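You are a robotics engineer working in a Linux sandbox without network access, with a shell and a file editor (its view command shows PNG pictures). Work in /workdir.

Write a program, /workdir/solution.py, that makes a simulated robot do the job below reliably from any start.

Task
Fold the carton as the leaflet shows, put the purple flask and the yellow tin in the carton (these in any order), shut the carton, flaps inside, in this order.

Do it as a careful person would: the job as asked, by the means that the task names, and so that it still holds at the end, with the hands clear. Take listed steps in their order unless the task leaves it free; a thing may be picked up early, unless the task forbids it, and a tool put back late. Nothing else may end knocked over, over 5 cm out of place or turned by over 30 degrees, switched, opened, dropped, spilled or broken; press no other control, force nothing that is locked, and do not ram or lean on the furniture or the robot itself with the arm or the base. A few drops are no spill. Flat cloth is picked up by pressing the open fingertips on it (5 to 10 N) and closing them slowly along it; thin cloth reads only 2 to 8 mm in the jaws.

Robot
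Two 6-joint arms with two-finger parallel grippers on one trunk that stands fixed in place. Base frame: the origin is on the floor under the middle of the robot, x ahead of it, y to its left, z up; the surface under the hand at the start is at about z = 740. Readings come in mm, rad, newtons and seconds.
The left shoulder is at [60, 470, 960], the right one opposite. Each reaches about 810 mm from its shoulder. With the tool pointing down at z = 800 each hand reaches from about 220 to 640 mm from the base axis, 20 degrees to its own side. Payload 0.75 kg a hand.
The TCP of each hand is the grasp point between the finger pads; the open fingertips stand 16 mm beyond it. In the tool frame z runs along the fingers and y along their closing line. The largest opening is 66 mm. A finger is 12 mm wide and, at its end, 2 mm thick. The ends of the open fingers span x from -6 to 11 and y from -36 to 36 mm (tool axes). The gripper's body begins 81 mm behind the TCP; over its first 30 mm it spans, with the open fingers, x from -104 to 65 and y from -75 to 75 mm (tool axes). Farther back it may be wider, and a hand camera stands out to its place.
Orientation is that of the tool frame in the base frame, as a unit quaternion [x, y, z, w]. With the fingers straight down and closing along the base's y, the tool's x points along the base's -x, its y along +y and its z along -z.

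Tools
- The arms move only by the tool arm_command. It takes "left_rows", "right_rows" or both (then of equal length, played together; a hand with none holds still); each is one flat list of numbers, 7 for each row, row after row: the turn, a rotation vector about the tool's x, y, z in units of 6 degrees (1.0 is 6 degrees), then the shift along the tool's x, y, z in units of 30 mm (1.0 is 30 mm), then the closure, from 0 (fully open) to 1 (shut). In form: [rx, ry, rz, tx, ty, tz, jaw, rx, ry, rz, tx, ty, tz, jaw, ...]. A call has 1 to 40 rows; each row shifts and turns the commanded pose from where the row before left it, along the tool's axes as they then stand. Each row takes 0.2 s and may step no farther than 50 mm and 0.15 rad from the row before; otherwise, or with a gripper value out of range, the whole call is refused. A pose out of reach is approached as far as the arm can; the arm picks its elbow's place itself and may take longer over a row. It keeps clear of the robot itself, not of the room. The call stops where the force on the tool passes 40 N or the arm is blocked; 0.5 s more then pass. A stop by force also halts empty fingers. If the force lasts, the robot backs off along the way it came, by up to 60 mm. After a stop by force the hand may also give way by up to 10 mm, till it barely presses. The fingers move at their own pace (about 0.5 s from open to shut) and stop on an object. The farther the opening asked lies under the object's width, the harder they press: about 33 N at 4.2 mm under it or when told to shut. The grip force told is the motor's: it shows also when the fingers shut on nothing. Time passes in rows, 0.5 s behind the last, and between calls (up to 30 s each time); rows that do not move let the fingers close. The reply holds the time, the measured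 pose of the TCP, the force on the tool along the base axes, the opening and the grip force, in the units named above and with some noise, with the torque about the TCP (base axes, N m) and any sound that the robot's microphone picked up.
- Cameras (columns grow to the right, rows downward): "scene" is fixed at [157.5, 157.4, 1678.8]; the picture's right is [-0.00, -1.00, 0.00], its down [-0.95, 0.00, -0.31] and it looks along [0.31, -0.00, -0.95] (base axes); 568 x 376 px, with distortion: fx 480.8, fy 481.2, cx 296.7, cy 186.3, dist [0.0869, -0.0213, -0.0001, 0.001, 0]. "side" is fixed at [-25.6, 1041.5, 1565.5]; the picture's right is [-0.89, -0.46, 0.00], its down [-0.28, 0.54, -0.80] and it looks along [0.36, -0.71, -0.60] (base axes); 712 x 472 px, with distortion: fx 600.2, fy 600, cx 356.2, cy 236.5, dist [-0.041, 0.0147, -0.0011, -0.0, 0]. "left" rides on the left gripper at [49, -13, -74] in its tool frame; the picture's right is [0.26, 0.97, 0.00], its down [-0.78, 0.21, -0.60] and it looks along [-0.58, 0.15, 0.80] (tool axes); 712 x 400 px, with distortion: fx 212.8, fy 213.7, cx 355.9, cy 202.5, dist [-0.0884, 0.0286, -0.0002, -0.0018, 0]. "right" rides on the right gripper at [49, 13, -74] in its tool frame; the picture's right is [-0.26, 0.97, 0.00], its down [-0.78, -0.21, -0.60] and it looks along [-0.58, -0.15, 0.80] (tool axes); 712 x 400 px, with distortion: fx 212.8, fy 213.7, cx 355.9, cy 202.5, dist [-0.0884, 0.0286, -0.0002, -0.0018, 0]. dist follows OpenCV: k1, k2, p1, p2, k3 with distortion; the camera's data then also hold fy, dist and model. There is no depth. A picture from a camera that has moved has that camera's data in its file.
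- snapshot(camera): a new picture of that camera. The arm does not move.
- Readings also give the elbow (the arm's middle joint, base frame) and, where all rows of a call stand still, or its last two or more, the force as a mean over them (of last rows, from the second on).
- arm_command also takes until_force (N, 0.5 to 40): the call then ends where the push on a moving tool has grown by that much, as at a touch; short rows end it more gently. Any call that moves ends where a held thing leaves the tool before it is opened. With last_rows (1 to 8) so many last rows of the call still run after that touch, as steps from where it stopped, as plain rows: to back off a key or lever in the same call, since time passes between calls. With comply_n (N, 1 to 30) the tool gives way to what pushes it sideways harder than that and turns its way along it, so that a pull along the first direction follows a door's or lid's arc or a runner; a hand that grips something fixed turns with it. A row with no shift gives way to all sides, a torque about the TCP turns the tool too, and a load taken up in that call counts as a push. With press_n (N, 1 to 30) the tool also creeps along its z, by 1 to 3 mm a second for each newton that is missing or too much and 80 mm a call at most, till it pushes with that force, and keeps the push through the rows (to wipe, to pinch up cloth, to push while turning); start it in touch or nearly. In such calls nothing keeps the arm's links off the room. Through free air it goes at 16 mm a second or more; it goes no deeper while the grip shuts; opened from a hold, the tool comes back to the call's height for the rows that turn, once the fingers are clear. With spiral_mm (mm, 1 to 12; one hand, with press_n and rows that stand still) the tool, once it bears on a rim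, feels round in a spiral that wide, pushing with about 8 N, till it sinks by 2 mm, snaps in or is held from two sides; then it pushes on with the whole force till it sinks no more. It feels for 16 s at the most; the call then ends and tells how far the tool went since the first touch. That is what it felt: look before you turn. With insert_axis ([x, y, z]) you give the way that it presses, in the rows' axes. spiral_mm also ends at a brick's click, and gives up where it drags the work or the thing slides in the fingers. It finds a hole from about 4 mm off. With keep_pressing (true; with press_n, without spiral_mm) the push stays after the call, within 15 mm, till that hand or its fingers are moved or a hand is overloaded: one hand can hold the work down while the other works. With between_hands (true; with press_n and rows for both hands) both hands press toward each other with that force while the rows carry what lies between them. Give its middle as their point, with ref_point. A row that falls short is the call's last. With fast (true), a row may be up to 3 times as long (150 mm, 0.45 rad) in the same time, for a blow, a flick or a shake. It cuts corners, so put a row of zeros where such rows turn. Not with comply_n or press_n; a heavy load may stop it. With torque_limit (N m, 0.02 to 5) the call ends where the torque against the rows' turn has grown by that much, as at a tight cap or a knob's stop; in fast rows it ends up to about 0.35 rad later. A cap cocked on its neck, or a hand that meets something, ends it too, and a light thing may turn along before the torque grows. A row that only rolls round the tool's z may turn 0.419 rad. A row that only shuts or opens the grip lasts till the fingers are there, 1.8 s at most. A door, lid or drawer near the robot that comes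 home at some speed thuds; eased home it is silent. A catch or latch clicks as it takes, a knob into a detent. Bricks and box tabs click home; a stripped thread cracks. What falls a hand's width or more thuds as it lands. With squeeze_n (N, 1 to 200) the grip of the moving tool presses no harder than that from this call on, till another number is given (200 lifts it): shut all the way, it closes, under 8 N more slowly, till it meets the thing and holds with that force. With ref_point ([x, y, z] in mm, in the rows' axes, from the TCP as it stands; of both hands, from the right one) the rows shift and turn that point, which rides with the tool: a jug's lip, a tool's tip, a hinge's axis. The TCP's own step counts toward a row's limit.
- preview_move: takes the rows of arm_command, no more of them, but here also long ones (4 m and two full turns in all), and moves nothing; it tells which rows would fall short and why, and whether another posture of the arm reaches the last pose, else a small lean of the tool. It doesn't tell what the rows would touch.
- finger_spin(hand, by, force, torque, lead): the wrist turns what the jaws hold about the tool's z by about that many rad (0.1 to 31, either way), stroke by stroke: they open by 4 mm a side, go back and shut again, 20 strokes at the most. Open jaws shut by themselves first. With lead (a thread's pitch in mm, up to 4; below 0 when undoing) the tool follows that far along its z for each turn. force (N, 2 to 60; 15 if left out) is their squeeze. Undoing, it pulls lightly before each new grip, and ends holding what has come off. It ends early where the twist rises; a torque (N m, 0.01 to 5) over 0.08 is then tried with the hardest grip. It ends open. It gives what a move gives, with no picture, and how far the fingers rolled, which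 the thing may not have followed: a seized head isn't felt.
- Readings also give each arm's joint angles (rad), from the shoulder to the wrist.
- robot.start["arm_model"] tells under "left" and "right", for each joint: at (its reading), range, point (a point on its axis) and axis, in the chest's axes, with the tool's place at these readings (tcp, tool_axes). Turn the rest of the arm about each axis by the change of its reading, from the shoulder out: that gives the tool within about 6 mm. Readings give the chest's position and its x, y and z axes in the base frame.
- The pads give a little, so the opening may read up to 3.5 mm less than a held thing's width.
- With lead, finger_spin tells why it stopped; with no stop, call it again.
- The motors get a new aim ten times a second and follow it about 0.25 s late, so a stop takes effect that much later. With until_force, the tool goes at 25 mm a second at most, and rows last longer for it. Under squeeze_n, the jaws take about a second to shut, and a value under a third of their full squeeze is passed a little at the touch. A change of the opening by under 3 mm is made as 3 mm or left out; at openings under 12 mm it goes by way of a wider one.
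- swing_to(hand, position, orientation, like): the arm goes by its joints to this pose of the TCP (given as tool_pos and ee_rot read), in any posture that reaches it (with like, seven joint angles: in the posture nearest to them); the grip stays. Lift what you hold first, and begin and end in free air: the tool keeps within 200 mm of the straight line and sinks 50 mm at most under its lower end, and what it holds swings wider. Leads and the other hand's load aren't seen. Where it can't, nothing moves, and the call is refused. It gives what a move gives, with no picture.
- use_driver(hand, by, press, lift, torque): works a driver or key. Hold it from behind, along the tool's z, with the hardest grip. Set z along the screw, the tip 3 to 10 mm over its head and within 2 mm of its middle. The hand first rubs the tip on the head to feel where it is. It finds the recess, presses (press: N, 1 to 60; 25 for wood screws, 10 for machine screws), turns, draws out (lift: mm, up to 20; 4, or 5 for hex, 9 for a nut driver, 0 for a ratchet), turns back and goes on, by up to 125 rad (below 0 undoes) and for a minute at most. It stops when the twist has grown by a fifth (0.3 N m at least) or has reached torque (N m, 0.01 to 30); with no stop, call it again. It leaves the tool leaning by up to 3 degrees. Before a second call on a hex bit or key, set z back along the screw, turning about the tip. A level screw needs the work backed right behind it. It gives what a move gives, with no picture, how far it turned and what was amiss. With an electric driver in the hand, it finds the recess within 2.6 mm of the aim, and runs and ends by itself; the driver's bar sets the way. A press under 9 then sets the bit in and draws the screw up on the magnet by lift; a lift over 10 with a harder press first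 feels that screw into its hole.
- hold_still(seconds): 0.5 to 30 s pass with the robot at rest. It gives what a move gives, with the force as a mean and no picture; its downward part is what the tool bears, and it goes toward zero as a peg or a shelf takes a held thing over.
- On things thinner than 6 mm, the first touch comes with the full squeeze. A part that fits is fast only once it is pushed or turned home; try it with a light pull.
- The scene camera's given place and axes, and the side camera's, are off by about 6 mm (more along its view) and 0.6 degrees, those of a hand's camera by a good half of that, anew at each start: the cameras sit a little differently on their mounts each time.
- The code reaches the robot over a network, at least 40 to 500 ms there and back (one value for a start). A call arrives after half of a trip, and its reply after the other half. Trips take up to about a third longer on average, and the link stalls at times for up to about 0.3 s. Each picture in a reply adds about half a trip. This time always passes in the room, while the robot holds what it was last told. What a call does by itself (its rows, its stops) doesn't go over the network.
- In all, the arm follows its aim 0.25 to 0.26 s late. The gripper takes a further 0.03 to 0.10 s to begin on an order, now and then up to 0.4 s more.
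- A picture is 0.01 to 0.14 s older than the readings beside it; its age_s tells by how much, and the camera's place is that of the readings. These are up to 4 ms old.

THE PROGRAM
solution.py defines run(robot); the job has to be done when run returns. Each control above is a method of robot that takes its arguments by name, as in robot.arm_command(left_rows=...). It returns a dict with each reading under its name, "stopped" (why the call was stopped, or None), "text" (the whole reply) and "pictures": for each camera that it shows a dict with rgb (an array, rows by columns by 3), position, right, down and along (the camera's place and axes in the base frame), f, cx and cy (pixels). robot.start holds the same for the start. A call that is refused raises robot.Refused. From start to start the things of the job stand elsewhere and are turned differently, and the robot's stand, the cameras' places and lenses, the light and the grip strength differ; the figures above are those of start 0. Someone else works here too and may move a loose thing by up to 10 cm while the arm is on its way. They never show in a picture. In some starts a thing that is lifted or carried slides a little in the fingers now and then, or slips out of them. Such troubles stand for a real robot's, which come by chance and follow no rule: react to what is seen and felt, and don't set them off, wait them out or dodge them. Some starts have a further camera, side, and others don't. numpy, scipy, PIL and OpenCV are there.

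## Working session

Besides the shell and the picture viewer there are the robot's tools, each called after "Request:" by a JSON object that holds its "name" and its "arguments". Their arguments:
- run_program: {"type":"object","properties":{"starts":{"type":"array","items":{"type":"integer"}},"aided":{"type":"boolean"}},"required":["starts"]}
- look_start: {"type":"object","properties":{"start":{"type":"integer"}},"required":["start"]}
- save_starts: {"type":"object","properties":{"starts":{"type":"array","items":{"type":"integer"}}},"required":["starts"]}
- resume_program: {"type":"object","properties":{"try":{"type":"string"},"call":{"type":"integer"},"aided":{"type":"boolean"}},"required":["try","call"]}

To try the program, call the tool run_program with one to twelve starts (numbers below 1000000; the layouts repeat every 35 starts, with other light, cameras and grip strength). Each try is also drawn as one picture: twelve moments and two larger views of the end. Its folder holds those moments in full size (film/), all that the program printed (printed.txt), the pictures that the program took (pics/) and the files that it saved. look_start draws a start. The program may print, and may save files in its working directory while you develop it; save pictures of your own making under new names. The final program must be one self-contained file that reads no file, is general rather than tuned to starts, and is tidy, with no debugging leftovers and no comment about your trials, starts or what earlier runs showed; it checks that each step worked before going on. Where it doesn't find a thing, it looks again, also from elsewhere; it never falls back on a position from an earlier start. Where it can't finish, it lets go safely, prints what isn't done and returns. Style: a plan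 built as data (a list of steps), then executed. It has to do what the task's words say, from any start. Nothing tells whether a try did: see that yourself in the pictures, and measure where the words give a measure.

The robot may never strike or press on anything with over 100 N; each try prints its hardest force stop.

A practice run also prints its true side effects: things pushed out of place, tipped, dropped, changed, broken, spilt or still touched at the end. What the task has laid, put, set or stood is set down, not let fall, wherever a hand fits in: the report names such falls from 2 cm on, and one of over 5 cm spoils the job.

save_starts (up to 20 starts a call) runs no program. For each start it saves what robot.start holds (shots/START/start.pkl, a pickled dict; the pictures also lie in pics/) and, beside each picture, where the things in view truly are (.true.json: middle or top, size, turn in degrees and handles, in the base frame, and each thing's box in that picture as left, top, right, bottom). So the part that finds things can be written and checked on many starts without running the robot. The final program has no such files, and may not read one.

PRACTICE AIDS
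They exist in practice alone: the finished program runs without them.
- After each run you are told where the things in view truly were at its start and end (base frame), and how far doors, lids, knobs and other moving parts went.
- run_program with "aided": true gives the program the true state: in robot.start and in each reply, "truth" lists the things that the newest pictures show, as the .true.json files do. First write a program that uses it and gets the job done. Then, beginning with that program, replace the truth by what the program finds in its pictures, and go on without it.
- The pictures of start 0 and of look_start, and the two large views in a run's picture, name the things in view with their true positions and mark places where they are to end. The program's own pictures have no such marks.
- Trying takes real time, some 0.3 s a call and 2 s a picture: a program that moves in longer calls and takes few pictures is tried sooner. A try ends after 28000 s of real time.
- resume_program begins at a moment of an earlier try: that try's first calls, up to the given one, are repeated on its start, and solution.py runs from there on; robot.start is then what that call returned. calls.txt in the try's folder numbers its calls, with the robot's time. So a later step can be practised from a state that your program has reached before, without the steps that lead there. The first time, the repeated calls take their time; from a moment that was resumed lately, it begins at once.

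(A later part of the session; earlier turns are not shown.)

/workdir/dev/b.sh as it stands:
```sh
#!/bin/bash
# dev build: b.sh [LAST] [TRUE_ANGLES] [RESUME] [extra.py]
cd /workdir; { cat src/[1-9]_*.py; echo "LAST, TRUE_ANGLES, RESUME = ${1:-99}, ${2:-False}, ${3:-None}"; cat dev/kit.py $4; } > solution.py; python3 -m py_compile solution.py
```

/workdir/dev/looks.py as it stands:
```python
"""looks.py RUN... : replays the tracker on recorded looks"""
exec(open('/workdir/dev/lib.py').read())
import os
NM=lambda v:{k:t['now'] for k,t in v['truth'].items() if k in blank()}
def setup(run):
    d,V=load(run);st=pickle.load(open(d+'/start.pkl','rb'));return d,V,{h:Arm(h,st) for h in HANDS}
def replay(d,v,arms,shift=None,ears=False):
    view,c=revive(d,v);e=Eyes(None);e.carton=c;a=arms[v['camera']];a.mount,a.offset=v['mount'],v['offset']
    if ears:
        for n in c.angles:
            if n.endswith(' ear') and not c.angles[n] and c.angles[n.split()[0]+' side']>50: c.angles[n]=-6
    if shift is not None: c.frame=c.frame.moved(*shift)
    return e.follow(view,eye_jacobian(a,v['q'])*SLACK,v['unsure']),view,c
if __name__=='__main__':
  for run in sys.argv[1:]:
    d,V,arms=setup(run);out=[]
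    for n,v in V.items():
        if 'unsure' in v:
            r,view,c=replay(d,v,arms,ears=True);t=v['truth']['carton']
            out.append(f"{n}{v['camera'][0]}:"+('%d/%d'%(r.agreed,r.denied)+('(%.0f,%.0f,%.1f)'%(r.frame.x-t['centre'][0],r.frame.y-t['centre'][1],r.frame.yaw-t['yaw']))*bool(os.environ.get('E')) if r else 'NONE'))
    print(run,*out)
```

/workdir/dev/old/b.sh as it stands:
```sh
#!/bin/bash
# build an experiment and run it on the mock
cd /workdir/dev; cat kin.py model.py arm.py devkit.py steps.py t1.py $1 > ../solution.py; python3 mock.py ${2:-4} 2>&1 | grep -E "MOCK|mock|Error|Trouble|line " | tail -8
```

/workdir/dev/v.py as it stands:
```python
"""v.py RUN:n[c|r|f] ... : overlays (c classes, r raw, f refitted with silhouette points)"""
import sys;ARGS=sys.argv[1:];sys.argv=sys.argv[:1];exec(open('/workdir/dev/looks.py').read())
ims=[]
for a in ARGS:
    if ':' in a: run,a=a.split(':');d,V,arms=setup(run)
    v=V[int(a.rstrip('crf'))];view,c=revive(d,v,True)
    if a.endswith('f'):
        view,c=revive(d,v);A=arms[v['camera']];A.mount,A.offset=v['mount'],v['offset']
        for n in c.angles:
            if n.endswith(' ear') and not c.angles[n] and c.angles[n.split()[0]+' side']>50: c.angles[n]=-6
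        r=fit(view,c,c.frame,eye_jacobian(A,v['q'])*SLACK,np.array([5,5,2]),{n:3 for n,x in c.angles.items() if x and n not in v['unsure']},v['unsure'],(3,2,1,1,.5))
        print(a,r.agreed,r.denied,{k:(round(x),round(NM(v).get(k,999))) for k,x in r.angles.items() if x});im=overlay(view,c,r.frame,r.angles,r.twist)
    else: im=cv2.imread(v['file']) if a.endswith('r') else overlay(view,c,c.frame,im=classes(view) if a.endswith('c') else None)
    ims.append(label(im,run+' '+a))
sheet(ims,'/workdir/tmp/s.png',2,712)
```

```bash
cd /workdir; dev/b.sh 99 True; python3 dev/mock.py 4 | cut -c1-250
```

```text
4 465s C1(344,-38) pR36(526,-68) C3(310,-48) Trouble with "fold up the far side": the edge of the far side does not come up FAILED 4 fold up the far side |
```

Request:
{"name": "run_program", "arguments": {"starts": [3,4,9,17], "aided": true}}

```text
start 3: the program ran to its end; ended at 621 s after 202 calls; force stops 0; side effects: none; picture: runs/058_start3/film.png
truly, at the start (base frame, mm): carton middle [315.0, -132.0, 741.0], turned 5.0 degrees; purple flask middle [508.0, 47.0, 753.0], turned -54.0 degrees; carton inside top [315.0, -130.0, 743.0], turned 5.0 degrees; yellow tin middle [510.0, -106.0, 753.0], turned 103.0 degrees; carton right lid wing middle [391.0, 59.0, 741.0], turned to 0.0 degrees (shut 90.0, open 0.0); carton lid middle [300.0, 48.0, 741.0], turned to 0.0 degrees (shut 90.0, open 0.0); carton lid flap middle [293.0, 132.0, 741.0], turned to 0.0 degrees (shut 90.0, open 0.0); battery cell middle [460.0, -372.0, 752.0], turned -90.0 degrees; carton back wall middle [307.0, -39.0, 741.0], turned to -0.0 degrees (shut 90.0, open 0.0); carton right back ear middle [408.0, -32.0, 741.0], turned to 0.0 degrees (shut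 90.0, open 0.0); carton right front ear middle [423.0, -218.0, 741.0], turned to 0.0 degrees (shut 90.0, open 0.0); battery cell middle [350.0, -372.0, 752.0], turned -90.0 degrees; carton left lid wing middle [209.0, 43.0, 741.0], turned to 0.0 degrees (shut 90.0, open 0.0); carton inner wall middle [327.0, -269.0, 741.0], turned to 0.0 degrees (shut 90.0, open 0.0); parts board middle [405.0, -400.0, 743.0], turned -90.0 degrees; carton wall top middle [325.0, -247.0, 741.0], turned to 0.0 degrees (shut 90.0, open 0.0)
truly, at the end (base frame, mm): carton middle [299.0, -60.0, 742.0], turned 0.0 degrees; purple flask middle [578.0, -189.0, 753.0], turned -1.0 degrees; carton inside top [299.0, -58.0, 743.0], turned 0.0 degrees; yellow tin middle [539.0, -93.0, 753.0], turned 103.0 degrees; orange roller middle [322.0, -440.0, 755.0], turned 180.0 degrees; orange roller middle [376.0, -440.0, 755.0], turned 0.0 degrees; orange roller middle [434.0, -440.0, 755.0], turned 180.0 degrees; battery cell middle [350.0, -372.0, 752.0], turned -90.0 degrees; parts board middle [405.0, -400.0, 743.0], turned -90.0 degrees; blue gear middle [225.0, -445.0, 750.0], turned 90.0 degrees; brass pinion middle [225.0, -510.0, 750.0], turned 90.0 degrees; purple t-shirt middle [384.0, 609.0, 758.0], its own corners (two of the hem, then the upper outer ends) [[167.0, 723.0, 742.0], [217.0, 427.0, 742.0], [482.0, 364.0, 743.0], [499.0, 753.0, 748.0]], the middle of its top edge [551.0, 617.0, 747.0], 34% lying open; turntable base middle [389.0, -595.0, 764.0], turned -90.0 degrees; orange roller middle [490.0, -440.0, 755.0], turned 180.0 degrees; battery cell middle [460.0, -372.0, 752.0], turned -90.0 degrees; large gear middle [225.0, -365.0, 752.0], turned 90.0 degrees
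truly, parts that move: carton right lid wing turns from 90 (shut) to 0 (open) degrees: 0 at the start, 0 to 0.6 on the way, 0.6 at the end; carton lid turns from 90 (shut) to 0 (open) degrees: 0 at the start, -0.2 to 0.1 on the way, 0.1 at the end; carton lid flap turns from 90 (shut) to 0 (open) degrees: 0 at the start, 0 to 0.3 on the way, 0.3 at the end; carton back wall turns from 90 (shut) to 0 (open) degrees: -0 at the start, -0.3 to 0.2 on the way, -0.3 at the end; carton right back ear turns from 90 (shut) to 0 (open) degrees: 0 at the start, -16.5 to 153.5 on the way, 88.5 at the end; carton right front ear turns from 90 (shut) to 0 (open) degrees: 0 at the start, -16.5 to 147.7 on the way, 85.7 at the end; carton left lid wing turns from 90 (shut) to 0 (open) degrees: 0 at the start, 0 to 0.3 on the way, 0.3 at the end; carton inner wall turns from 90 (shut) to 0 (open) degrees: 0 at the start, -1.2 to 14.9 on the way, -1.2 at the end
Trouble with "bend the inner wall": the right camera does not show the carton
Trouble with "bend the inner wall": the right camera does not show the carton
Trouble with "bend the inner wall": the right camera does not show the carton
Trouble with "bend the inner wall": the right camera does not show the carton
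FAILED 10 bend the inner wall
END carton=299,-60,742,0,0 pflask=578,-189,753,-1,0 ytin=539,-93,753,103,0 fbear=88 ffear=86 top=12 nbear=87 fside=81 nside=80 nfear=89

start 4: the program ran to its end; ended at 563 s after 189 calls; force stops 0; side effects: none; picture: runs/058_start4/film.png
truly, at the start (base frame, mm): carton middle [344.0, -38.0, 741.0], turned 6.0 degrees; purple flask middle [524.0, 21.0, 753.0], turned 123.0 degrees; carton inside top [344.0, -36.0, 743.0], turned 6.0 degrees; yellow tin middle [525.0, -186.0, 753.0], turned -146.0 degrees; carton lid middle [324.0, 142.0, 741.0], turned to 0.0 degrees (shut 90.0, open 0.0); carton back wall middle [334.0, 55.0, 741.0], turned to -0.0 degrees (shut 90.0, open 0.0); carton right lid wing middle [414.0, 155.0, 741.0], turned to 0.0 degrees (shut 90.0, open 0.0); carton left lid wing middle [233.0, 135.0, 741.0], turned to 0.0 degrees (shut 90.0, open 0.0); carton right back ear middle [434.0, 65.0, 741.0], turned to 0.0 degrees (shut 90.0, open 0.0); carton lid flap middle [314.0, 225.0, 741.0], turned to 0.0 degrees (shut 90.0, open 0.0); carton inner wall middle [360.0, -175.0, 741.0], turned to 0.0 degrees (shut 90.0, open 0.0); carton left back ear middle [234.0, 43.0, 741.0], turned to 0.0 degrees (shut 90.0, open 0.0); carton wall top middle [357.0, -153.0, 741.0], turned to 0.0 degrees (shut 90.0, open 0.0); carton front wall middle [355.0, -130.0, 741.0], turned to -0.0 degrees (shut 90.0, open 0.0); carton left front ear middle [255.0, -143.0, 741.0], turned to 0.0 degrees (shut 90.0, open 0.0); battery cell middle [350.0, -372.0, 752.0], turned -90.0 degrees
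truly, at the end (base frame, mm): carton middle [361.0, -34.0, 742.0], turned 1.0 degrees; purple flask middle [528.0, -79.0, 753.0], turned 180.0 degrees; carton inside top [361.0, -32.0, 743.0], turned 1.0 degrees; yellow tin middle [525.0, -186.0, 753.0], turned -146.0 degrees; orange roller middle [322.0, -440.0, 755.0], turned 180.0 degrees; orange roller middle [376.0, -440.0, 755.0], turned 0.0 degrees; battery cell middle [350.0, -372.0, 752.0], turned -90.0 degrees; orange roller middle [434.0, -440.0, 755.0], turned 180.0 degrees; blue gear middle [225.0, -445.0, 750.0], turned 90.0 degrees; parts board middle [405.0, -400.0, 743.0], turned -90.0 degrees; brass pinion middle [225.0, -510.0, 750.0], turned 90.0 degrees; purple t-shirt middle [384.0, 609.0, 758.0], its own corners (two of the hem, then the upper outer ends) [[167.0, 723.0, 742.0], [217.0, 427.0, 742.0], [482.0, 364.0, 743.0], [499.0, 753.0, 748.0]], the middle of its top edge [551.0, 617.0, 747.0], 34% lying open; turntable base middle [389.0, -595.0, 764.0], turned -90.0 degrees; large gear middle [225.0, -365.0, 752.0], turned 90.0 degrees; orange roller middle [490.0, -440.0, 755.0], turned 180.0 degrees; battery cell middle [460.0, -372.0, 752.0], turned -90.0 degrees
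truly, parts that move: carton lid turns from 90 (shut) to 0 (open) degrees: 0 at the start, -0.1 to 0 on the way, -0.1 at the end; carton back wall turns from 90 (shut) to 0 (open) degrees: -0 at the start, -0.3 to 0.2 on the way, -0.3 at the end; carton right lid wing turns from 90 (shut) to 0 (open) degrees: 0 at the start, 0 to 0.2 on the way, 0.1 at the end; carton left lid wing turns from 90 (shut) to 0 (open) degrees: 0 at the start, 0 to 0.1 on the way, 0.1 at the end; carton right back ear turns from 90 (shut) to 0 (open) degrees: 0 at the start, -21.6 to 153.1 on the way, 88.5 at the end; carton lid flap turns from 90 (shut) to 0 (open) degrees: 0 at the start, 0 to 0.1 on the way, 0.1 at the end; carton inner wall turns from 90 (shut) to 0 (open) degrees: 0 at the start, -1.3 to 14.8 on the way, -1.2 at the end; carton left back ear turns from 90 (shut) to 0 (open) degrees: 0 at the start, -21 to 150.4 on the way, 87.8 at the end
Trouble with "bend the inner wall": the right camera does not show the carton
Trouble with "bend the inner wall": the right camera does not show the carton
Trouble with "bend the inner wall": the right camera does not show the carton
Trouble with "bend the inner wall": the right camera does not show the carton
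FAILED 10 bend the inner wall
END carton=361,-34,742,1,0 pflask=528,-79,753,180,0 ytin=525,-186,753,-146,0 fbear=88 nbear=88 top=12 nfear=88 nside=80 fside=80 ffear=88

start 9: the program ran to its end; ended at 588 s after 195 calls; force stops 0; side effects: none; picture: runs/058_start9/film.png
truly, at the start (base frame, mm): carton middle [447.0, 53.0, 741.0], turned -3.0 degrees; purple flask middle [513.0, -157.0, 753.0], turned 30.0 degrees; carton inside top [447.0, 55.0, 743.0], turned -3.0 degrees; yellow tin middle [638.0, 87.0, 753.0], turned -114.0 degrees; purple t-shirt middle [484.0, 659.0, 758.0], its own corners (two of the hem, then the upper outer ends) [[267.0, 773.0, 742.0], [317.0, 477.0, 742.0], [582.0, 414.0, 743.0], [599.0, 803.0, 748.0]], the middle of its top edge [651.0, 667.0, 747.0], 34% lying open; large gear middle [325.0, -315.0, 752.0], turned 90.0 degrees; carton left front ear middle [342.0, -35.0, 741.0], turned to 0.0 degrees (shut 90.0, open 0.0); carton inner wall middle [439.0, -84.0, 741.0], turned to 0.0 degrees (shut 90.0, open 0.0); carton wall top middle [440.0, -62.0, 741.0], turned to 0.0 degrees (shut 90.0, open 0.0); carton front wall middle [442.0, -40.0, 741.0], turned to -0.0 degrees (shut 90.0, open 0.0); battery cell middle [450.0, -322.0, 752.0], turned -90.0 degrees; blue gear middle [325.0, -395.0, 750.0], turned 90.0 degrees; orange roller middle [422.0, -390.0, 755.0], turned 180.0 degrees; carton left side middle [347.0, 59.0, 741.0], turned to 0.0 degrees (shut 90.0, open 0.0); carton right front ear middle [542.0, -47.0, 741.0], turned to 0.0 degrees (shut 90.0, open 0.0); orange roller middle [476.0, -390.0, 755.0], turned 0.0 degrees
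truly, at the end (base frame, mm): carton middle [340.0, 14.0, 742.0], turned 1.0 degrees; purple flask middle [531.0, -164.0, 753.0], turned -1.0 degrees; carton inside top [340.0, 16.0, 743.0], turned 1.0 degrees; yellow tin middle [638.0, 87.0, 753.0], turned -114.0 degrees; brass pinion middle [325.0, -460.0, 750.0], turned 90.0 degrees; blue gear middle [325.0, -395.0, 750.0], turned 90.0 degrees; orange roller middle [422.0, -390.0, 755.0], turned 180.0 degrees; orange roller middle [476.0, -390.0, 755.0], turned 0.0 degrees; speed knob middle [325.0, -625.0, 750.0], turned 90.0 degrees; large gear middle [325.0, -315.0, 752.0], turned 90.0 degrees; turntable base middle [489.0, -545.0, 764.0], turned -90.0 degrees; battery cell middle [450.0, -322.0, 752.0], turned -90.0 degrees; carton lid flap middle [336.0, 279.0, 742.0], turned to 0.1 degrees (shut 90.0, open 0.0); orange roller middle [534.0, -390.0, 755.0], turned 180.0 degrees; parts board middle [505.0, -350.0, 743.0], turned -90.0 degrees; purple t-shirt middle [484.0, 659.0, 758.0], its own corners (two of the hem, then the upper outer ends) [[267.0, 773.0, 742.0], [317.0, 477.0, 742.0], [582.0, 414.0, 743.0], [599.0, 803.0, 748.0]], the middle of its top edge [651.0, 667.0, 747.0], 34% lying open
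truly, parts that move: carton left front ear turns from 90 (shut) to 0 (open) degrees: 0 at the start, -13.2 to 151 on the way, 86.2 at the end; carton inner wall turns from 90 (shut) to 0 (open) degrees: 0 at the start, -1.2 to 14.8 on the way, -1.2 at the end; carton wall top turns from 90 (shut) to 0 (open) degrees: 0 at the start, -0.1 to 32.2 on the way, 12 at the end; carton front wall turns from 90 (shut) to 0 (open) degrees: -0 at the start, -0.1 to 0.2 on the way, 0.2 at the end; carton left side turns from 90 (shut) to 0 (open) degrees: 0 at the start, 0 to 140.5 on the way, 79 at the end; carton right front ear turns from 90 (shut) to 0 (open) degrees: 0 at the start, -13 to 152.5 on the way, 88.7 at the end; carton lid flap turns from 90 (shut) to 0 (open) degrees: 0 at the start, 0 to 0.2 on the way, 0.1 at the end; carton back wall turns from 90 (shut) to 0 (open) degrees: -0 at the start, -0.4 to 0.2 on the way, -0.4 at the end
Trouble with "bend the inner wall": the right camera does not show the carton
Trouble with "bend the inner wall": the right camera does not show the carton
Trouble with "bend the inner wall": the right camera does not show the carton
Trouble with "bend the inner wall": the right camera does not show the carton
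FAILED 10 bend the inner wall
END carton=340,14,742,1,0 pflask=531,-164,753,-1,0 ytin=638,87,753,-114,0 nfear=86 top=12 nside=79 ffear=89 nbear=83 fbear=89 fside=77

start 17: the program ran to its end; ended at 1212 s after 367 calls; force stops 3, the hardest at 43 N; side effects: none; picture: runs/058_start17/film.png
truly, at the start (base frame, mm): carton middle [344.0, 109.0, 741.0], turned 33.0 degrees; purple flask middle [544.0, 219.0, 753.0], turned -83.0 degrees; carton inside top [343.0, 110.0, 743.0], turned 33.0 degrees; yellow tin middle [527.0, -5.0, 753.0], turned -14.0 degrees; carton left front ear middle [312.0, -25.0, 741.0], turned to 0.0 degrees (shut 90.0, open 0.0); large gear middle [275.0, -215.0, 752.0], turned 90.0 degrees; carton left side middle [260.0, 53.0, 741.0], turned to 0.0 degrees (shut 90.0, open 0.0); carton right back ear middle [377.0, 241.0, 741.0], turned to 0.0 degrees (shut 90.0, open 0.0); carton back wall middle [293.0, 187.0, 741.0], turned to -0.0 degrees (shut 90.0, open 0.0); carton right lid wing middle [319.0, 312.0, 741.0], turned to 0.0 degrees (shut 90.0, open 0.0); carton wall top middle [408.0, 12.0, 741.0], turned to 0.0 degrees (shut 90.0, open 0.0); carton inner wall middle [420.0, -6.0, 741.0], turned to 0.0 degrees (shut 90.0, open 0.0); carton front wall middle [395.0, 31.0, 741.0], turned to -0.0 degrees (shut 90.0, open 0.0); carton lid middle [245.0, 260.0, 741.0], turned to -0.0 degrees (shut 90.0, open 0.0); carton right side middle [428.0, 164.0, 741.0], turned to 0.0 degrees (shut 90.0, open 0.0); battery cell middle [400.0, -222.0, 752.0], turned -90.0 degrees
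truly, at the end (base frame, mm): carton middle [361.0, -35.0, 741.0], turned -1.0 degrees; purple flask middle [391.0, -41.0, 756.0], turned 176.0 degrees; carton inside top [361.0, -33.0, 743.0], turned -1.0 degrees; yellow tin middle [326.0, -4.0, 756.0], turned 13.0 degrees; speed knob middle [275.0, -525.0, 750.0], turned 90.0 degrees; turntable base middle [439.0, -445.0, 764.0], turned -90.0 degrees; brass pinion middle [275.0, -360.0, 750.0], turned 90.0 degrees; orange roller middle [372.0, -290.0, 755.0], turned 180.0 degrees; blue gear middle [275.0, -295.0, 750.0], turned 90.0 degrees; orange roller middle [426.0, -290.0, 755.0], turned 0.0 degrees; turntable platter middle [440.0, -680.0, 756.0], turned 90.0 degrees; orange roller middle [484.0, -290.0, 755.0], turned 180.0 degrees; battery cell middle [400.0, -222.0, 752.0], turned -90.0 degrees; parts board middle [455.0, -250.0, 743.0], turned -90.0 degrees; large gear middle [275.0, -215.0, 752.0], turned 90.0 degrees; orange roller middle [540.0, -290.0, 755.0], turned 180.0 degrees
truly, parts that move: carton left front ear turns from 90 (shut) to 0 (open) degrees: 0 at the start, -20.8 to 152 on the way, 89.5 at the end; carton left side turns from 90 (shut) to 0 (open) degrees: 0 at the start, 0 to 143.4 on the way, 89.2 at the end; carton right back ear turns from 90 (shut) to 0 (open) degrees: 0 at the start, -20.5 to 152.3 on the way, 89.4 at the end; carton back wall turns from 90 (shut) to 0 (open) degrees: -0 at the start, -0.5 to 90.7 on the way, 86.7 at the end; carton right lid wing turns from 90 (shut) to 0 (open) degrees: 0 at the start, 0 to 172 on the way, 99.4 at the end; carton wall top turns from 90 (shut) to 0 (open) degrees: 0 at the start, -0.2 to 113.7 on the way, 82.7 at the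 end; carton inner wall turns from 90 (shut) to 0 (open) degrees: 0 at the start, -1.1 to 101.8 on the way, 96.5 at the end; carton front wall turns from 90 (shut) to 0 (open) degrees: -0 at the start, -0.1 to 91.9 on the way, 89.3 at the end
Trouble with "fold up the near side": a move was cut short: stopped in row 2 (left hand): the force on the tool passed its limit at 43 N (the readings are from after the stop); the commanded pose is now the measured one
Trouble with "fold up the near side": the left camera does not show the carton
Trouble with "bend the inner wall": a move was cut short: stopped in row 8 (right hand): the force on the tool passed its limit at 40 N (the readings are from after the stop); the commanded pose is now the measured one
Trouble with "fold the lid's flap": a move was cut short: stopped in row 20 (left hand): the force on the tool passed its limit at 40 N (the readings are from after the stop); the commanded pose is now the measured one
ok to 21
END carton=361,-35,741,-1,0 pflask=391,-41,756,176,0 ytin=326,-4,756,13,0 nfear=90 nside=89 fbear=89 back=87 fwing=99 top=83 inner=96 front=89 lid=93 fside=89 flap=86 nbear=89 nwing=91 ffear=90
```

```bash
cd /workdir; awk '/STEP 6/,0' runs/058_start17/log.txt | cut -c1-190 | grep -v "spot scene" | sed 's/the force on the tool passed.*//' | awk '/STEP 7/,/STEP 9/{if(!/measure|STEP|PEAK/)next} 1'
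```

```text
92 269s STEP 6 fold up the near side
93 274s   r(19 -27 49) e(-1 -2 -1) F(1 1 -0) o65.9/66   
94 274s   look right (368.5 75.3 0.2) err(-0.5 0.3 0.2) 137/0 tw(0.3 0.3 -0.2)
95 284s   l(-126 24 23) e(-0 -1 -2) F(-1 2 4) o65.9/66 r(19 -26 3) e(-1 -1 0) F(0 0 -20) o65.9/66   
96 284s   look left (368.7 75.5 0.0) err(-0.3 0.5 0.0) 105/0 tw(-0.1 0.4 0.0)
97 288s   l(-124 25 0) e(-5 -0 0) F(7 -1 -20) o64.0/63   PEAK32
98 289s   l(-124 25 0) e(-5 -0 0) F(7 -1 -20) o60.6/60   
99 290s   l(-124 25 0) e(-5 -0 0) F(6 0 -18) o58.3/56   PEAK31
100 292s   l(-120 25 1) e(-1 -0 1) F(4 0 -18) o54.3/53   PEAK30
101 294s   l(-119 24 1) e(0 -1 1) F(3 -1 -20) o53.0/50   
102 299s   l(-65 24 3) e(1 -1 0) F(7 1 -18) o50.7/43  nside=31 PEAK35
103 300s    ! arm_command stopped in row 2 (left hand): 
103 300s   l(-117 24 22) e(8 -1 -3) F(10 -26 -169) o55.3/66  nside=11 
103 300s   >> Trouble with "fold up the near side": a move was cut short: stopped in row 2 (left hand): 
106 303s   l(-123 23 26) e(-1 -1 2) F(1 -0 -3) o65.4/66 r(20 -28 3) e(1 -1 0) F(0 1 -1) o65.9/66  carton=371,73,741,0,0 
110 320s   r(18 -27 48) e(-2 -2 -2) F(1 2 1) o65.9/66   
111 320s   look right (362.6 49.9 -0.1) err(-8.4 -23.1 -0.1) 96/7 tw(-0.8 -0.6 -3.1)
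112 329s   l(-125 25 25) e(0 -0 0) F(-0 1 1) o65.5/66 r(19 -27 -0) e(-1 -2 -3) F(-2 -2 -16) o65.7/66  carton=371,71,741,-1,0 
113 329s   look left (362.6 49.9 -0.1) err(-8.4 -21.1 0.9) None
113 329s   >> Trouble with "fold up the near side": the left camera does not show the carton
116 334s   l(-125 24 25) e(0 0 -0) F(-1 1 2) o65.5/66 r(19 -28 -0) e(0 -0 0) F(-0 -0 0) o65.9/66   
120 351s   r(18 -26 47) e(-2 -1 -3) F(-0 -1 2) o65.9/66   
121 351s   look right (367.0 63.6 -0.3) err(-4.0 -7.4 0.7) 105/1 tw(1.4 -0.1 -2.4)
122 361s   l(-126 26 24) e(-0 1 -1) F(-0 0 2) o65.5/66 r(20 -27 0) e(0 -2 -2) F(-1 -1 -17) o65.9/66  carton=370,69,741,-1,0 
123 361s   look left (368.3 71.7 -0.9) err(-1.7 2.7 0.1) 97/0 tw(-0.3 0.4 -0.1)
124 365s   l(-124 25 0) e(-4 -0 0) F(6 0 -18) o63.8/63   
125 367s   l(-124 25 0) e(-4 -0 0) F(7 -0 -19) o59.5/60   
126 368s   l(-123 25 -0) e(-4 -0 -0) F(6 0 -18) o57.6/56   
127 370s   l(-119 25 1) e(1 -0 1) F(3 1 -16) o52.8/53   
128 371s   l(-117 25 1) e(2 -0 1) F(2 1 -17) o51.3/50   
129 372s   l(-117 25 2) e(2 -0 2) F(1 0 -17) o51.1/47  nside=13 
130 377s   l(-66 25 3) e(2 -0 0) F(6 1 -18) o46.9/41  nside=44 
131 381s   l(-126 24 25) e(-0 -1 0) F(-0 2 2) o65.7/66  nside=20 
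132 381s   look left (369.5 71.3 -0.8) err(-0.5 3.3 0.2) 99/0 tw(-0.2 0.4 0.1)
133 387s   l(-65 25 19) e(-3 -0 1) F(5 0 -6) o65.9/66 r(18 -36 0) e(-0 -4 -2) F(-2 3 -19) o65.9/66  nfear=-6 nside=138 nbear=-6 
134 393s   held carton=369,67,741,-1,0 nfear=-21 nside=143 nbear=-21
135 397s   l(-95 25 69) e(-1 0 -1) F(1 -1 0) o65.7/66 r(18 -37 0) e(-0 -4 -2) F(1 4 -20) o65.9/66  nfear=-7 nside=83 nbear=-7 
137 413s   l(-1 -2 135) e(-1 -2 -0) F(0 1 0) o65.7/66   
138 413s   look left (369.6 70.0 -0.7) err(0.6 2.0 0.3) 87/0 tw(0.2 0.4 -0.6)
138 413s   measure near side 85.5 true 83
139 417s STEP 7 turn in the back ears
152 475s   measure far back ear 90.0 true 89
152 475s   measure near back ear 91.5 true 89
153 480s STEP 8 turn in the front ears
166 539s   measure far front ear 90.0 true 88
166 539s   measure near front ear 88.5 true 85
167 544s STEP 9 slide the carton to where its front is in reach
168 549s   l(34 200 50) e(-1 0 -0) F(1 -1 -2) o11.6/12   
169 549s   look left (367.4 69.6 0.1) err(0.4 1.6 0.1) 68/1 tw(-0.6 0.2 -0.3)
170 557s   l(34 201 2) e(-1 1 -1) F(-0 -0 -8) o11.6/12 r(34 -135 49) e(-1 0 -1) F(0 -1 1) o11.6/12   
171 557s   look right (365.6 69.3 0.3) err(-1.4 1.3 0.3) 93/0 tw(0.6 0.1 -0.1)
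172 566s   l(34 201 100) e(-1 1 -0) F(1 -1 -0) o11.6/12 r(35 -134 101) e(-0 1 1) F(0 0 -1) o11.6/12  carton=291,46,742,-2,0 
173 566s   look left (290.8 47.6 -1.4) err(-0.2 1.6 0.6) 59/9 tw(-0.6 0.2 -0.5)
174 575s STEP 10 bend the inner wall
175 580s   r(-1 -160 24) e(-1 0 -1) F(-1 -1 3) o65.9/66   
176 580s   look right (289.8 45.6 -1.5) err(-1.2 -0.4 0.5) 65/0 tw(-0.2 -0.4 -0.7)
177 584s   r(-1 -157 -0) e(-1 -3 -0) F(0 5 -16) o63.8/63   PEAK30
178 586s   r(-1 -157 -1) e(-1 -3 -1) F(1 7 -20) o60.0/60   PEAK32
179 587s   r(-1 -157 -1) e(-1 -3 -1) F(0 5 -17) o57.6/56   PEAK33
180 589s   r(-1 -155 -1) e(-1 -1 -1) F(0 3 -15) o54.7/53   
181 590s   r(-1 -154 0) e(-1 -0 0) F(-0 2 -15) o54.5/50   
182 596s   r(0 -95 4) e(0 4 1) F(-1 4 -18) o50.5/44  carton=290,49,742,-1,0 top=32 inner=15 
183 601s   r(0 -160 26) e(0 0 1) F(-0 -0 -1) o65.9/66  carton=289,47,742,-1,0 top=12 inner=-1 
184 601s   look right (288.5 46.3 -1.0) err(-0.5 -0.7 0.0) 58/1 tw(-0.1 -0.5 -0.6)
185 607s   l(-0 -79 50) e(-0 -1 0) F(-2 6 3) o30.0/30 r(0 -166 40) e(0 -0 0) F(-1 -0 -0) o3.2/3   
186 607s   look left (291.0 49.6 -1.4) err(2.0 2.6 -0.4) 49/7 tw(-0.4 0.2 -0.8)
187 610s   l(-1 -77 3) e(-1 1 0) F(0 -1 -21) o30.0/30 r(-1 -170 41) e(0 -1 1) F(-0 1 -1) o3.2/3   
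188 610s   look right (289.2 49.3 -1.2) err(0.2 1.3 -0.2) 21/0 tw(0.7 0.5 0.7)
189 613s    ! arm_command stopped in row 8 (right hand): 
189 613s   l(0 -76 3) e(-1 2 0) F(2 -8 -22) o30.0/30 r(1 -156 4) e(1 -57 -22) F(16 105 -38) o3.2/3   
189 613s   >> Trouble with "bend the inner wall": a move was cut short: stopped in row 8 (right hand): 
192 616s   l(0 -76 4) e(-0 -0 1) F(0 -1 -1) o40.3/40 r(0 -149 10) e(-0 8 6) F(1 -6 -3) o10.8/13  carton=289,52,742,-1,0 
195 631s   r(-1 -159 25) e(-1 1 -0) F(-0 -1 1) o65.7/66   
196 631s   look right (287.9 51.7 -0.8) err(-1.1 -0.3 0.2) 61/0 tw(-0.3 -0.4 -0.9)
197 637s   l(-1 -77 48) e(-1 1 -2) F(1 -2 0) o30.0/30 r(1 -167 40) e(1 -1 0) F(-0 1 -1) o2.1/3   
198 637s   look left (289.6 52.4 -0.6) err(0.6 0.4 0.4) 50/0 tw(-0.6 0.5 -1.1)
199 640s   l(-0 -77 2) e(-0 1 -0) F(0 -1 -20) o30.0/30 r(-1 -168 40) e(1 -2 0) F(-0 1 -2) o2.1/3   
200 640s   look right (287.8 52.9 -0.0) err(-1.2 -0.1 1.0) 24/0 tw(0.7 0.4 0.5)
201 647s   l(1 -78 3) e(0 1 -0) F(1 -5 -20) o30.0/30 r(1 -101 24) e(1 -2 -2) F(-0 4 -2) o1.7/3  top=109 inner=10 
202 652s   held top=114
203 656s   l(1 -77 2) e(-0 1 -0) F(1 -3 -20) o30.0/30 r(1 -134 70) e(1 -1 0) F(1 3 -3) o2.1/3  carton=288,54,742,-1,0 top=65 inner=2 
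205 671s   r(-1 -109 136) e(-1 1 1) F(0 -1 -1) o65.9/66   
206 671s   look right (290.5 54.7 0.0) err(2.5 0.7 0.0) 70/0 tw(0.1 0.3 0.4)
206 671s   measure top 52.5 true 65
206 671s   measure inner 0.0 true 2
207 676s STEP 11 raise the front wall and roll it over the ears
208 682s   l(0 39 51) e(0 -1 1) F(-1 3 1) o17.7/18   
209 682s   look left (289.3 54.9 -0.5) err(1.3 0.9 -0.5) 39/0 tw(0.0 0.2 -0.3)
210 689s   l(-2 41 3) e(-2 1 -0) F(1 -1 -19) o17.7/18 r(-0 -165 44) e(-0 0 -1) F(-2 -4 5) o65.9/66   
211 689s   look right (288.2 56.1 0.1) err(0.2 1.1 0.1) 194/2 tw(0.7 0.5 0.9)
212 696s   r(1 -72 30) e(1 3 2) F(-1 2 0) o43.9/44  carton=289,56,741,0,0 nfear=102 top=58 front=92 ffear=102 
213 698s   r(-1 -74 28) e(-1 2 -0) F(0 3 -1) o37.4/37  nfear=99 top=63 front=90 ffear=100 
214 700s   r(-0 -73 31) e(-0 3 3) F(1 4 -11) o31.0/31  nfear=103 nside=82 inner=20 front=92 fside=82 ffear=104 
215 701s   r(1 -74 35) e(1 2 8) F(2 6 -17) o29.4/29  inner=35 PEAK31
216 703s   r(-2 -75 17) e(-2 1 -5) F(-1 0 -3) o27.9/29  nfear=90 nside=89 top=95 inner=49 front=88 fside=89 ffear=90 
217 705s   r(-2 -74 12) e(-2 3 -2) F(-1 -0 -2) o28.5/29  top=98 inner=51 
218 706s   r(-1 -74 9) e(-1 3 3) F(1 5 -8) o29.3/29   
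219 708s   r(-1 -74 8) e(-1 3 2) F(0 0 -2) o22.6/20  top=93 inner=65 
220 710s   r(-1 -74 8) e(-1 3 2) F(-0 0 -1) o15.8/14  nside=88 top=75 inner=94 fside=88 
221 712s    ! arm_command stopped in row 4 (right hand): the held thing left the tool; the commanded pose is now the measured one
224 715s   r(-1 -73 8) e(-1 4 2) F(-1 -1 1) o9.1/10  top=80 inner=100 front=90 
225 717s   r(-1 -72 8) e(-1 4 2) F(-1 -1 1) o8.2/0   
226 718s    ! arm_command heard: click, click
226 718s   r(-0 -75 7) e(-0 2 1) F(-0 -1 -1) o12.3/14  top=82 inner=97 
227 720s   r(0 -77 6) e(0 -0 -0) F(-0 0 -0) o20.3/20   
228 721s   r(0 -77 6) e(0 -0 -0) F(-1 -1 1) o30.2/30   
230 738s   r(1 -59 135) e(1 1 -0) F(-0 -1 0) o65.9/66   
231 738s   look right (288.1 54.9 -0.1) err(-0.9 -1.1 -0.1) 57/0 tw(-0.2 -0.3 -0.5)
231 738s   measure front 91.5 true 89
232 743s STEP 12 lock the tabs
233 747s   r(-0 -67 100) e(-0 2 0) F(-0 -2 0) o60.0/60   
234 747s   look right (288.6 59.0 -0.1) err(-0.4 3.0 -0.1) 184/4 tw(-0.2 0.3 0.4)
235 754s STEP 13 make room for the lid
236 754s STEP 14 slide the carton to where its lid is in reach
237 760s   l(0 200 50) e(0 -0 0) F(-0 0 0) o12.2/12   
238 760s   look left (291.5 56.9 1.2) err(2.5 0.9 1.2) 36/1 tw(-0.8 0.3 -0.5)
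239 768s   l(1 201 2) e(1 1 -1) F(-1 -0 -8) o12.2/12 r(-1 21 49) e(-1 1 -1) F(-0 -2 1) o11.6/12   
240 768s   look right (287.4 58.3 0.6) err(-1.6 1.3 0.6) 37/5 tw(0.3 0.0 0.3)
242 779s   l(-1 198 99) e(-1 -2 -1) F(-0 3 2) o12.2/12 r(2 21 101) e(2 1 1) F(0 1 -2) o11.6/12  carton=361,-19,742,0,0 
243 779s   look left (361.7 -17.0 0.5) err(0.7 2.0 0.5) 86/0 tw(-0.3 0.4 -0.9)
244 787s STEP 15 fold the lid's wings
245 792s   r(-0 128 46) e(-0 -2 -4) F(-1 -0 2) o30.0/30   
246 792s   look right (358.7 -19.1 0.0) err(-2.3 -0.1 0.0) 103/1 tw(-0.4 -0.0 -0.7)
247 801s   l(112 194 24) e(-1 -1 -1) F(-2 2 3) o65.9/66 r(-0 129 2) e(-0 -1 -1) F(-0 0 -20) o30.0/30   
248 801s   look left (360.0 -17.5 0.6) err(-0.0 2.5 0.6) 85/0 tw(-1.3 0.4 -1.5)
249 806s   l(105 195 -2) e(-1 0 -2) F(-4 1 -16) o64.4/63   
250 807s   l(105 196 -2) e(-2 1 -2) F(-4 0 -16) o60.2/60   
251 808s   l(103 196 -2) e(-3 1 -2) F(-2 -1 -18) o56.6/56   
252 810s   l(103 196 -1) e(-3 1 -1) F(-1 -1 -19) o56.2/53  fwing=2 
253 815s   l(46 196 2) e(-4 1 -1) F(-6 0 -19) o54.0/46  fwing=31 
254 818s   l(111 194 25) e(-1 -1 -0) F(-0 1 1) o65.5/66  fwing=12 
255 818s   look left (359.6 -17.5 1.7) err(-0.4 2.5 0.7) 83/0 tw(-0.8 0.5 -1.1)
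256 825s   l(55 193 8) e(-4 -2 -3) F(-3 4 -1) o65.9/66 r(-0 128 2) e(-3 -1 -1) F(6 5 -22) o30.0/30  carton=360,-20,742,2,0 fwing=167 
257 831s   held fwing=172
258 835s   l(85 195 70) e(-0 -0 -0) F(-0 1 1) o65.5/66 r(-0 127 2) e(-3 -1 -1) F(3 5 -23) o30.0/30  fwing=100 
259 840s   l(-113 194 24) e(-1 -1 -1) F(-0 3 4) o65.5/66   
260 840s   look left (357.2 -20.0 1.1) err(-2.8 0.0 -0.9) 56/0 tw(0.3 -0.1 -0.2)
261 844s   l(-111 194 -0) e(-5 -1 -0) F(8 1 -19) o63.8/63   
262 846s   l(-111 194 -1) e(-5 -1 -1) F(8 1 -18) o59.7/60   
263 847s   l(-111 195 -0) e(-5 -0 -0) F(6 1 -15) o59.3/56   
264 852s   l(-51 194 2) e(-4 -1 -1) F(8 2 -16) o51.9/49  nwing=27 
265 856s   l(-113 194 25) e(-1 -1 -0) F(0 2 3) o65.7/66  nwing=9 
266 856s   look left (358.0 -21.1 0.9) err(-2.0 -0.1 -0.1) 53/0 tw(0.2 -0.3 0.2)
267 862s   l(-57 194 12) e(2 -1 1) F(1 3 -5) o65.5/66 r(2 129 2) e(-1 -3 -1) F(-0 7 -24) o30.2/30  carton=360,-22,742,0,0 nwing=152 
268 868s   held nwing=156
269 872s   l(-88 196 69) e(-2 1 -1) F(1 1 1) o65.7/66 r(2 129 2) e(-1 -3 -1) F(3 7 -23) o30.2/30  nwing=91 
271 887s   l(-1 191 135) e(-1 1 -0) F(1 -0 -0) o65.7/66   
272 887s   look left (362.9 -23.0 0.6) err(1.9 -1.0 0.6) 82/0 tw(0.4 -0.8 1.4)
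272 887s   measure far wing 100.5 true 100
272 887s   measure near wing 88.5 true 91
273 892s STEP 16 fold the lid's flap
274 897s   r(-2 130 48) e(-2 -0 -2) F(1 2 -0) o30.0/30   
275 897s   look right (358.4 -20.3 0.1) err(-2.6 1.7 0.1) 89/0 tw(-0.4 0.1 -0.5)
276 904s   l(-2 286 24) e(-2 -0 -1) F(-1 2 6) o65.7/66 r(-0 129 3) e(-0 -1 -0) F(1 1 -21) o30.0/30   
277 904s   look left (360.8 -20.3 0.3) err(-0.2 1.7 0.3) 57/0 tw(0.2 -0.0 0.8)
278 908s   l(-1 285 0) e(-1 5 0) F(1 -7 -19) o64.0/63   
279 909s   l(-1 285 0) e(-1 5 0) F(0 -7 -19) o60.6/60   PEAK30
280 910s   l(-1 279 0) e(-1 -1 0) F(1 -4 -18) o55.3/56   
281 912s   l(-1 279 1) e(-1 -1 1) F(1 -2 -17) o54.5/53   
282 913s   l(-1 279 2) e(-1 -1 1) F(1 -1 -18) o54.5/50  flap=2 
283 918s   l(-1 224 3) e(-1 -2 1) F(-0 -6 -18) o52.1/44  flap=32 PEAK30
284 922s   l(-1 286 25) e(-1 -0 -0) F(-1 1 3) o65.7/66  flap=12 
285 922s   look left (361.6 -21.0 0.5) err(1.6 2.0 0.5) 54/0 tw(0.3 -0.1 0.6)
286 927s    ! arm_command stopped in row 20 (left hand): 
286 927s   l(0 284 5) e(0 31 -17) F(4 -37 30) o3.8/3 r(-3 129 3) e(-1 -2 -0) F(2 7 -22) o30.0/30   
286 927s   >> Trouble with "fold the lid's flap": a move was cut short: stopped in row 20 (left hand): 
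289 930s   l(0 275 11) e(0 -9 6) F(-0 9 -4) o12.2/14 r(-3 130 4) e(-0 1 1) F(1 1 -1) o40.1/40  carton=361,-25,742,0,0 
292 943s   r(-1 130 49) e(-1 0 -1) F(-0 -2 1) o30.0/30   
293 943s   look right (358.8 -23.8 0.3) err(-2.2 1.2 0.3) 87/1 tw(-0.1 -0.1 -0.6)
294 950s   l(-0 285 26) e(-0 -1 1) F(1 0 -2) o65.5/66 r(-2 130 3) e(-2 -0 -0) F(1 1 -20) o30.0/30   
295 950s   look left (360.6 -24.4 0.4) err(0.6 1.6 0.4) 56/0 tw(0.1 -0.0 0.6)
296 957s   l(2 253 24) e(2 1 1) F(-0 -5 -2) o2.1/3 r(-3 129 2) e(-2 -2 -1) F(2 8 -22) o30.0/30  carton=360,-28,742,0,0 flap=88 
297 963s   held flap=93
298 966s   l(-1 276 69) e(-1 1 -1) F(0 -1 1) o2.3/3 r(-3 129 2) e(-2 -2 -1) F(2 5 -23) o30.0/30  flap=52 
300 978s   l(1 230 135) e(1 0 -1) F(-1 1 2) o65.9/66   
301 978s   look left (362.2 -26.7 0.7) err(2.2 1.3 0.7) 80/0 tw(0.2 -0.3 0.7)
301 978s   measure flap 49.5 true 52
302 982s STEP 17 loosen the back crease
303 988s   r(-3 -0 48) e(-3 -0 -2) F(2 1 1) o50.0/50   
304 988s   look right (360.3 -23.3 1.0) err(0.3 4.7 1.0) 94/0 tw(0.5 0.5 1.1)
305 994s   l(0 291 52) e(0 1 -0) F(-1 0 2) o26.0/26 r(0 0 4) e(0 0 1) F(-1 -2 -18) o50.0/50   
306 994s   look left (361.4 -25.1 0.6) err(1.4 1.9 0.6) 71/2 tw(-0.4 0.0 -0.1)
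307 998s   l(1 268 23) e(1 3 2) F(4 -7 -6) o1.7/0   
308 1005s   l(0 160 174) e(0 1 2) F(1 2 2) o1.7/0  back=48 lid=11 
309 1008s   held 
310 1013s   l(1 236 108) e(1 2 -0) F(-0 -2 -0) o1.7/0  back=24 lid=3 flap=54 
311 1014s   l(1 236 108) e(1 2 0) F(-2 -0 1) o35.7/36  back=20 lid=0 flap=52 
313 1028s   l(1 120 135) e(1 -0 0) F(-1 1 1) o65.7/66   
314 1028s   look left (358.5 -26.9 0.5) err(-1.5 2.1 0.5) 28/0 tw(0.2 -0.1 0.2)
314 1028s   measure back 19.5 true 20
315 1033s STEP 18 put the yellow tin in the carton
317 1038s   r(159 -13 78) e(0 -0 -0) F(-1 -1 1) o65.9/66   
318 1038s   spot right yellow tin (526.5 -3.0 0.0) err(-0.5 2.0 0.0)
319 1043s   r(165 24 13) e(-1 0 -0) F(-1 -1 1) o50.9/0   
320 1045s   r(139 -10 13) e(1 -1 -0) F(-2 -1 -0) o50.9/0  ytin=500,-39,753,1,0 
323 1056s   r(-0 1 135) e(-0 1 0) F(0 0 -1) o65.9/66   
324 1056s   look right (360.1 -26.4 0.2) err(0.1 2.6 0.2) 153/0 tw(0.1 0.1 1.3)
325 1065s   r(134 -34 84) e(-1 -1 -0) F(-1 -1 2) o65.9/66   
326 1065s   spot right yellow tin (499.5 -37.5 0.0) err(-0.5 1.5 -0.0)
327 1069s   r(139 -10 14) e(-0 2 0) F(-1 -1 0) o50.9/0   
328 1075s   r(-30 27 16) e(-3 0 1) F(0 -2 -1) o50.9/0  ytin=331,-2,756,16,0 
330 1085s   r(1 1 134) e(1 1 -1) F(-0 -1 0) o65.9/66   
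331 1085s   look right (359.5 -26.4 0.1) err(0.5 2.6 0.1) 150/0 tw(0.0 0.3 1.5)
331 1085s   spot right yellow tin (329.5 3.6 0.1) err(-1.5 5.6 -0.0)
332 1090s STEP 19 put the purple flask in the carton
334 1095s   r(-0 1 135) e(-0 1 -0) F(-0 -1 0) o65.9/66   
335 1095s   look right (360.1 -26.3 0.2) err(1.1 2.7 0.2) 148/0 tw(0.1 0.3 1.5)
336 1102s   l(152 244 85) e(1 0 0) F(-0 -0 -0) o65.7/66   
337 1102s   spot left purple flask (532.5 222.0 -80.0) err(0.4 4.5 3.0)
338 1106s   l(177 249 14) e(4 1 1) F(-4 1 2) o41.4/0   
339 1115s   l(30 -0 18) e(0 -0 3) F(1 -1 -4) o41.2/0  pflask=389,-35,756,177,0 
341 1127s   r(-0 2 136) e(-0 2 1) F(-1 -1 0) o65.9/66  ytin=324,0,756,15,0 
342 1127s   look right (359.3 -26.3 0.1) err(0.3 2.7 0.1) 157/0 tw(-0.1 0.3 1.7)
342 1127s   spot right purple flask (390.8 -18.8 174.1) err(1.1 4.2 -2.9)
343 1131s STEP 20 shut the carton, flaps inside
344 1137s   r(-82 -59 60) e(-0 0 -1) F(-2 -5 6) o23.8/24   
345 1137s   look right (357.9 -24.5 0.6) err(-1.1 4.5 0.6) 225/0 tw(0.9 0.3 0.4)
346 1140s   r(-82 -22 19) e(-0 -0 -1) F(-2 -5 6) o23.8/24   
347 1143s   l(1 306 70) e(1 1 -0) F(-1 -0 -0) o0.0/0 r(-82 -22 19) e(-0 -0 -2) F(-2 -5 0) o1.9/0   
348 1143s   look left (371.0 -22.9 0.2) err(11.0 6.1 0.2) 235/33 tw(-0.5 -0.1 0.1)
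349 1146s   l(1 286 19) e(1 1 -1) F(-0 -1 2) o0.0/0   
351 1156s   l(4 -23 111) e(4 1 2) F(-1 -0 -1) o0.0/0  nside=89 back=91 lid=53 
352 1160s   held carton=359,-30,741,0,0
353 1162s   r(-95 -24 19) e(-0 -0 -1) F(-3 -6 7) o1.7/0  ytin=326,0,757,14,0 
354 1164s   r(-95 -23 21) e(-0 1 1) F(-1 -3 3) o23.8/24   
355 1170s   l(2 -28 74) e(2 1 -3) F(-1 -0 -1) o0.0/0 r(-0 -141 95) e(-0 -1 -0) F(1 2 -1) o23.8/24  carton=361,-32,741,-1,0 pflask=391,-38,756,177,0 ytin=326,-2,756,14,0 lid=71 flap=41 
356 1170s   look right (360.7 -31.5 -0.1) err(-0.3 0.5 0.9) 89/0 tw(0.5 0.3 0.8)
357 1178s   l(2 78 30) e(2 3 -2) F(0 -3 -1) o0.0/0 r(1 -73 72) e(1 1 -0) F(-2 -4 4) o23.9/24  flap=58 
358 1180s   l(3 77 30) e(3 1 -2) F(-1 -4 2) o0.0/0 r(2 -63 62) e(2 -3 -2) F(-2 4 2) o24.5/24  carton=362,-36,742,0,0 pflask=392,-42,756,177,0 ytin=327,-6,756,15,0 back=85 lid=81 flap=91 
359 1183s   r(2 -65 43) e(2 -2 -2) F(-3 1 3) o24.3/24  lid=88 flap=95 
360 1186s   l(2 78 28) e(2 3 -4) F(-3 2 4) o0.0/0 r(-1 -51 42) e(-1 -1 1) F(0 0 -8) o23.6/24  carton=360,-36,741,-1,0 pflask=390,-42,756,176,0 ytin=326,-5,756,13,0 lid=93 flap=86 
361 1190s   held back=87
363 1203s   held 
364 1207s   r(1 -19 135) e(1 1 0) F(-1 -2 1) o65.7/66   
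365 1207s   look right (361.0 -33.0 -0.8) err(0.0 2.0 0.2) 145/0 tw(0.2 0.4 1.2)
365 1207s   measure lid 90.0 true 93
366 1211s   >> ok to 21
367 1211s   >> END carton=361,-35,741,-1,0 pflask=391,-41,756,176,0 ytin=326,-4,756,13,0 nfear=90 nside=89 fbear=89 back=87 fwing=99 top=83 inner=96 front=89 lid=93 fside=89 flap=86 nbear=89
```

View /workdir/runs/058_start17/film.png

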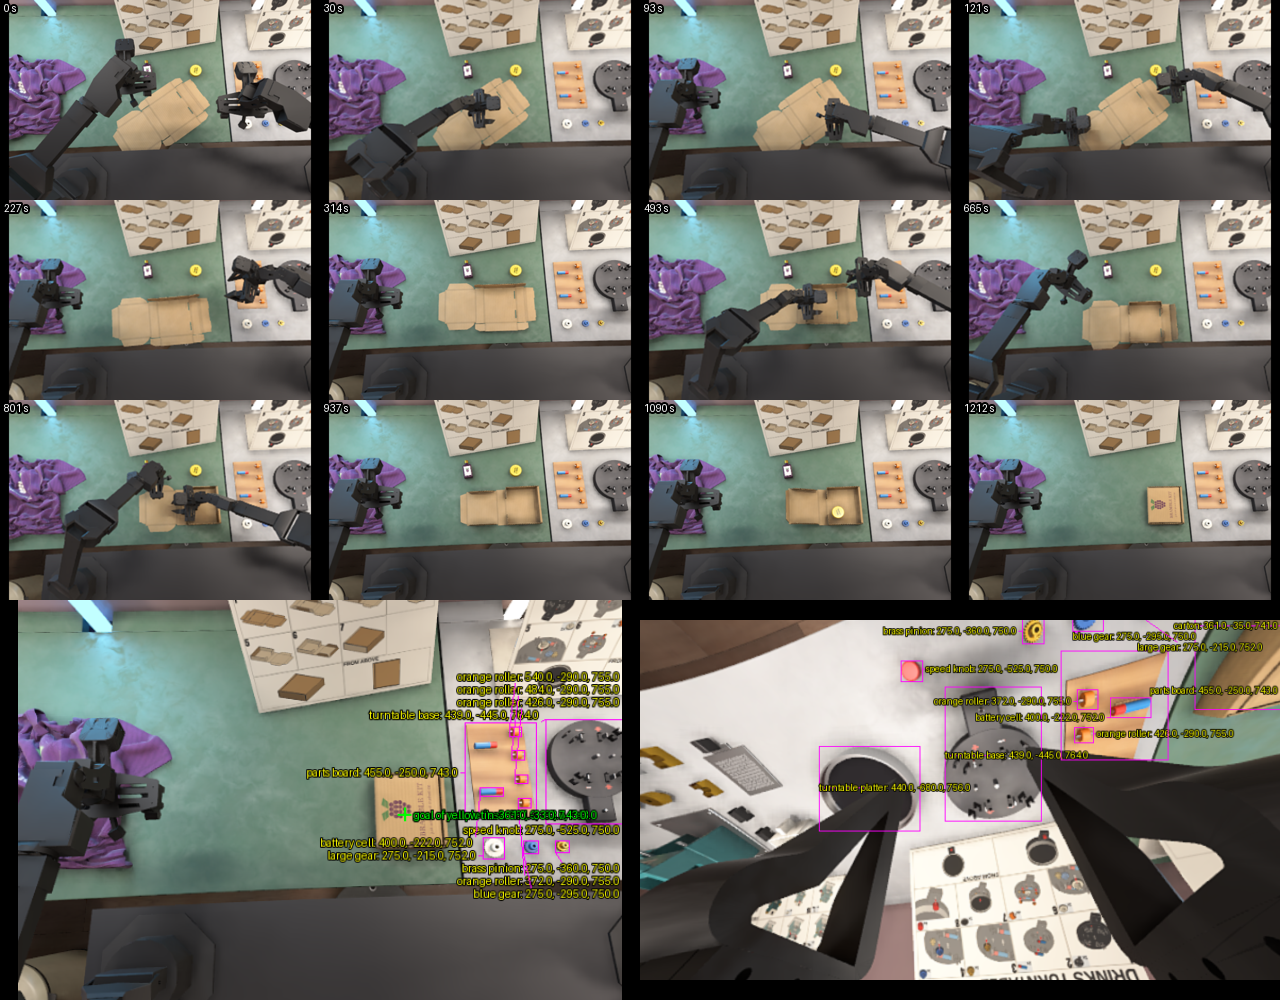

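```bash
cd /workdir; grep -E "^(108|118) " runs/058_start17/log.txt; python3 dev/v.py 058_start17:111 111r 348 348r 314 188
```

```text
(no output)
```

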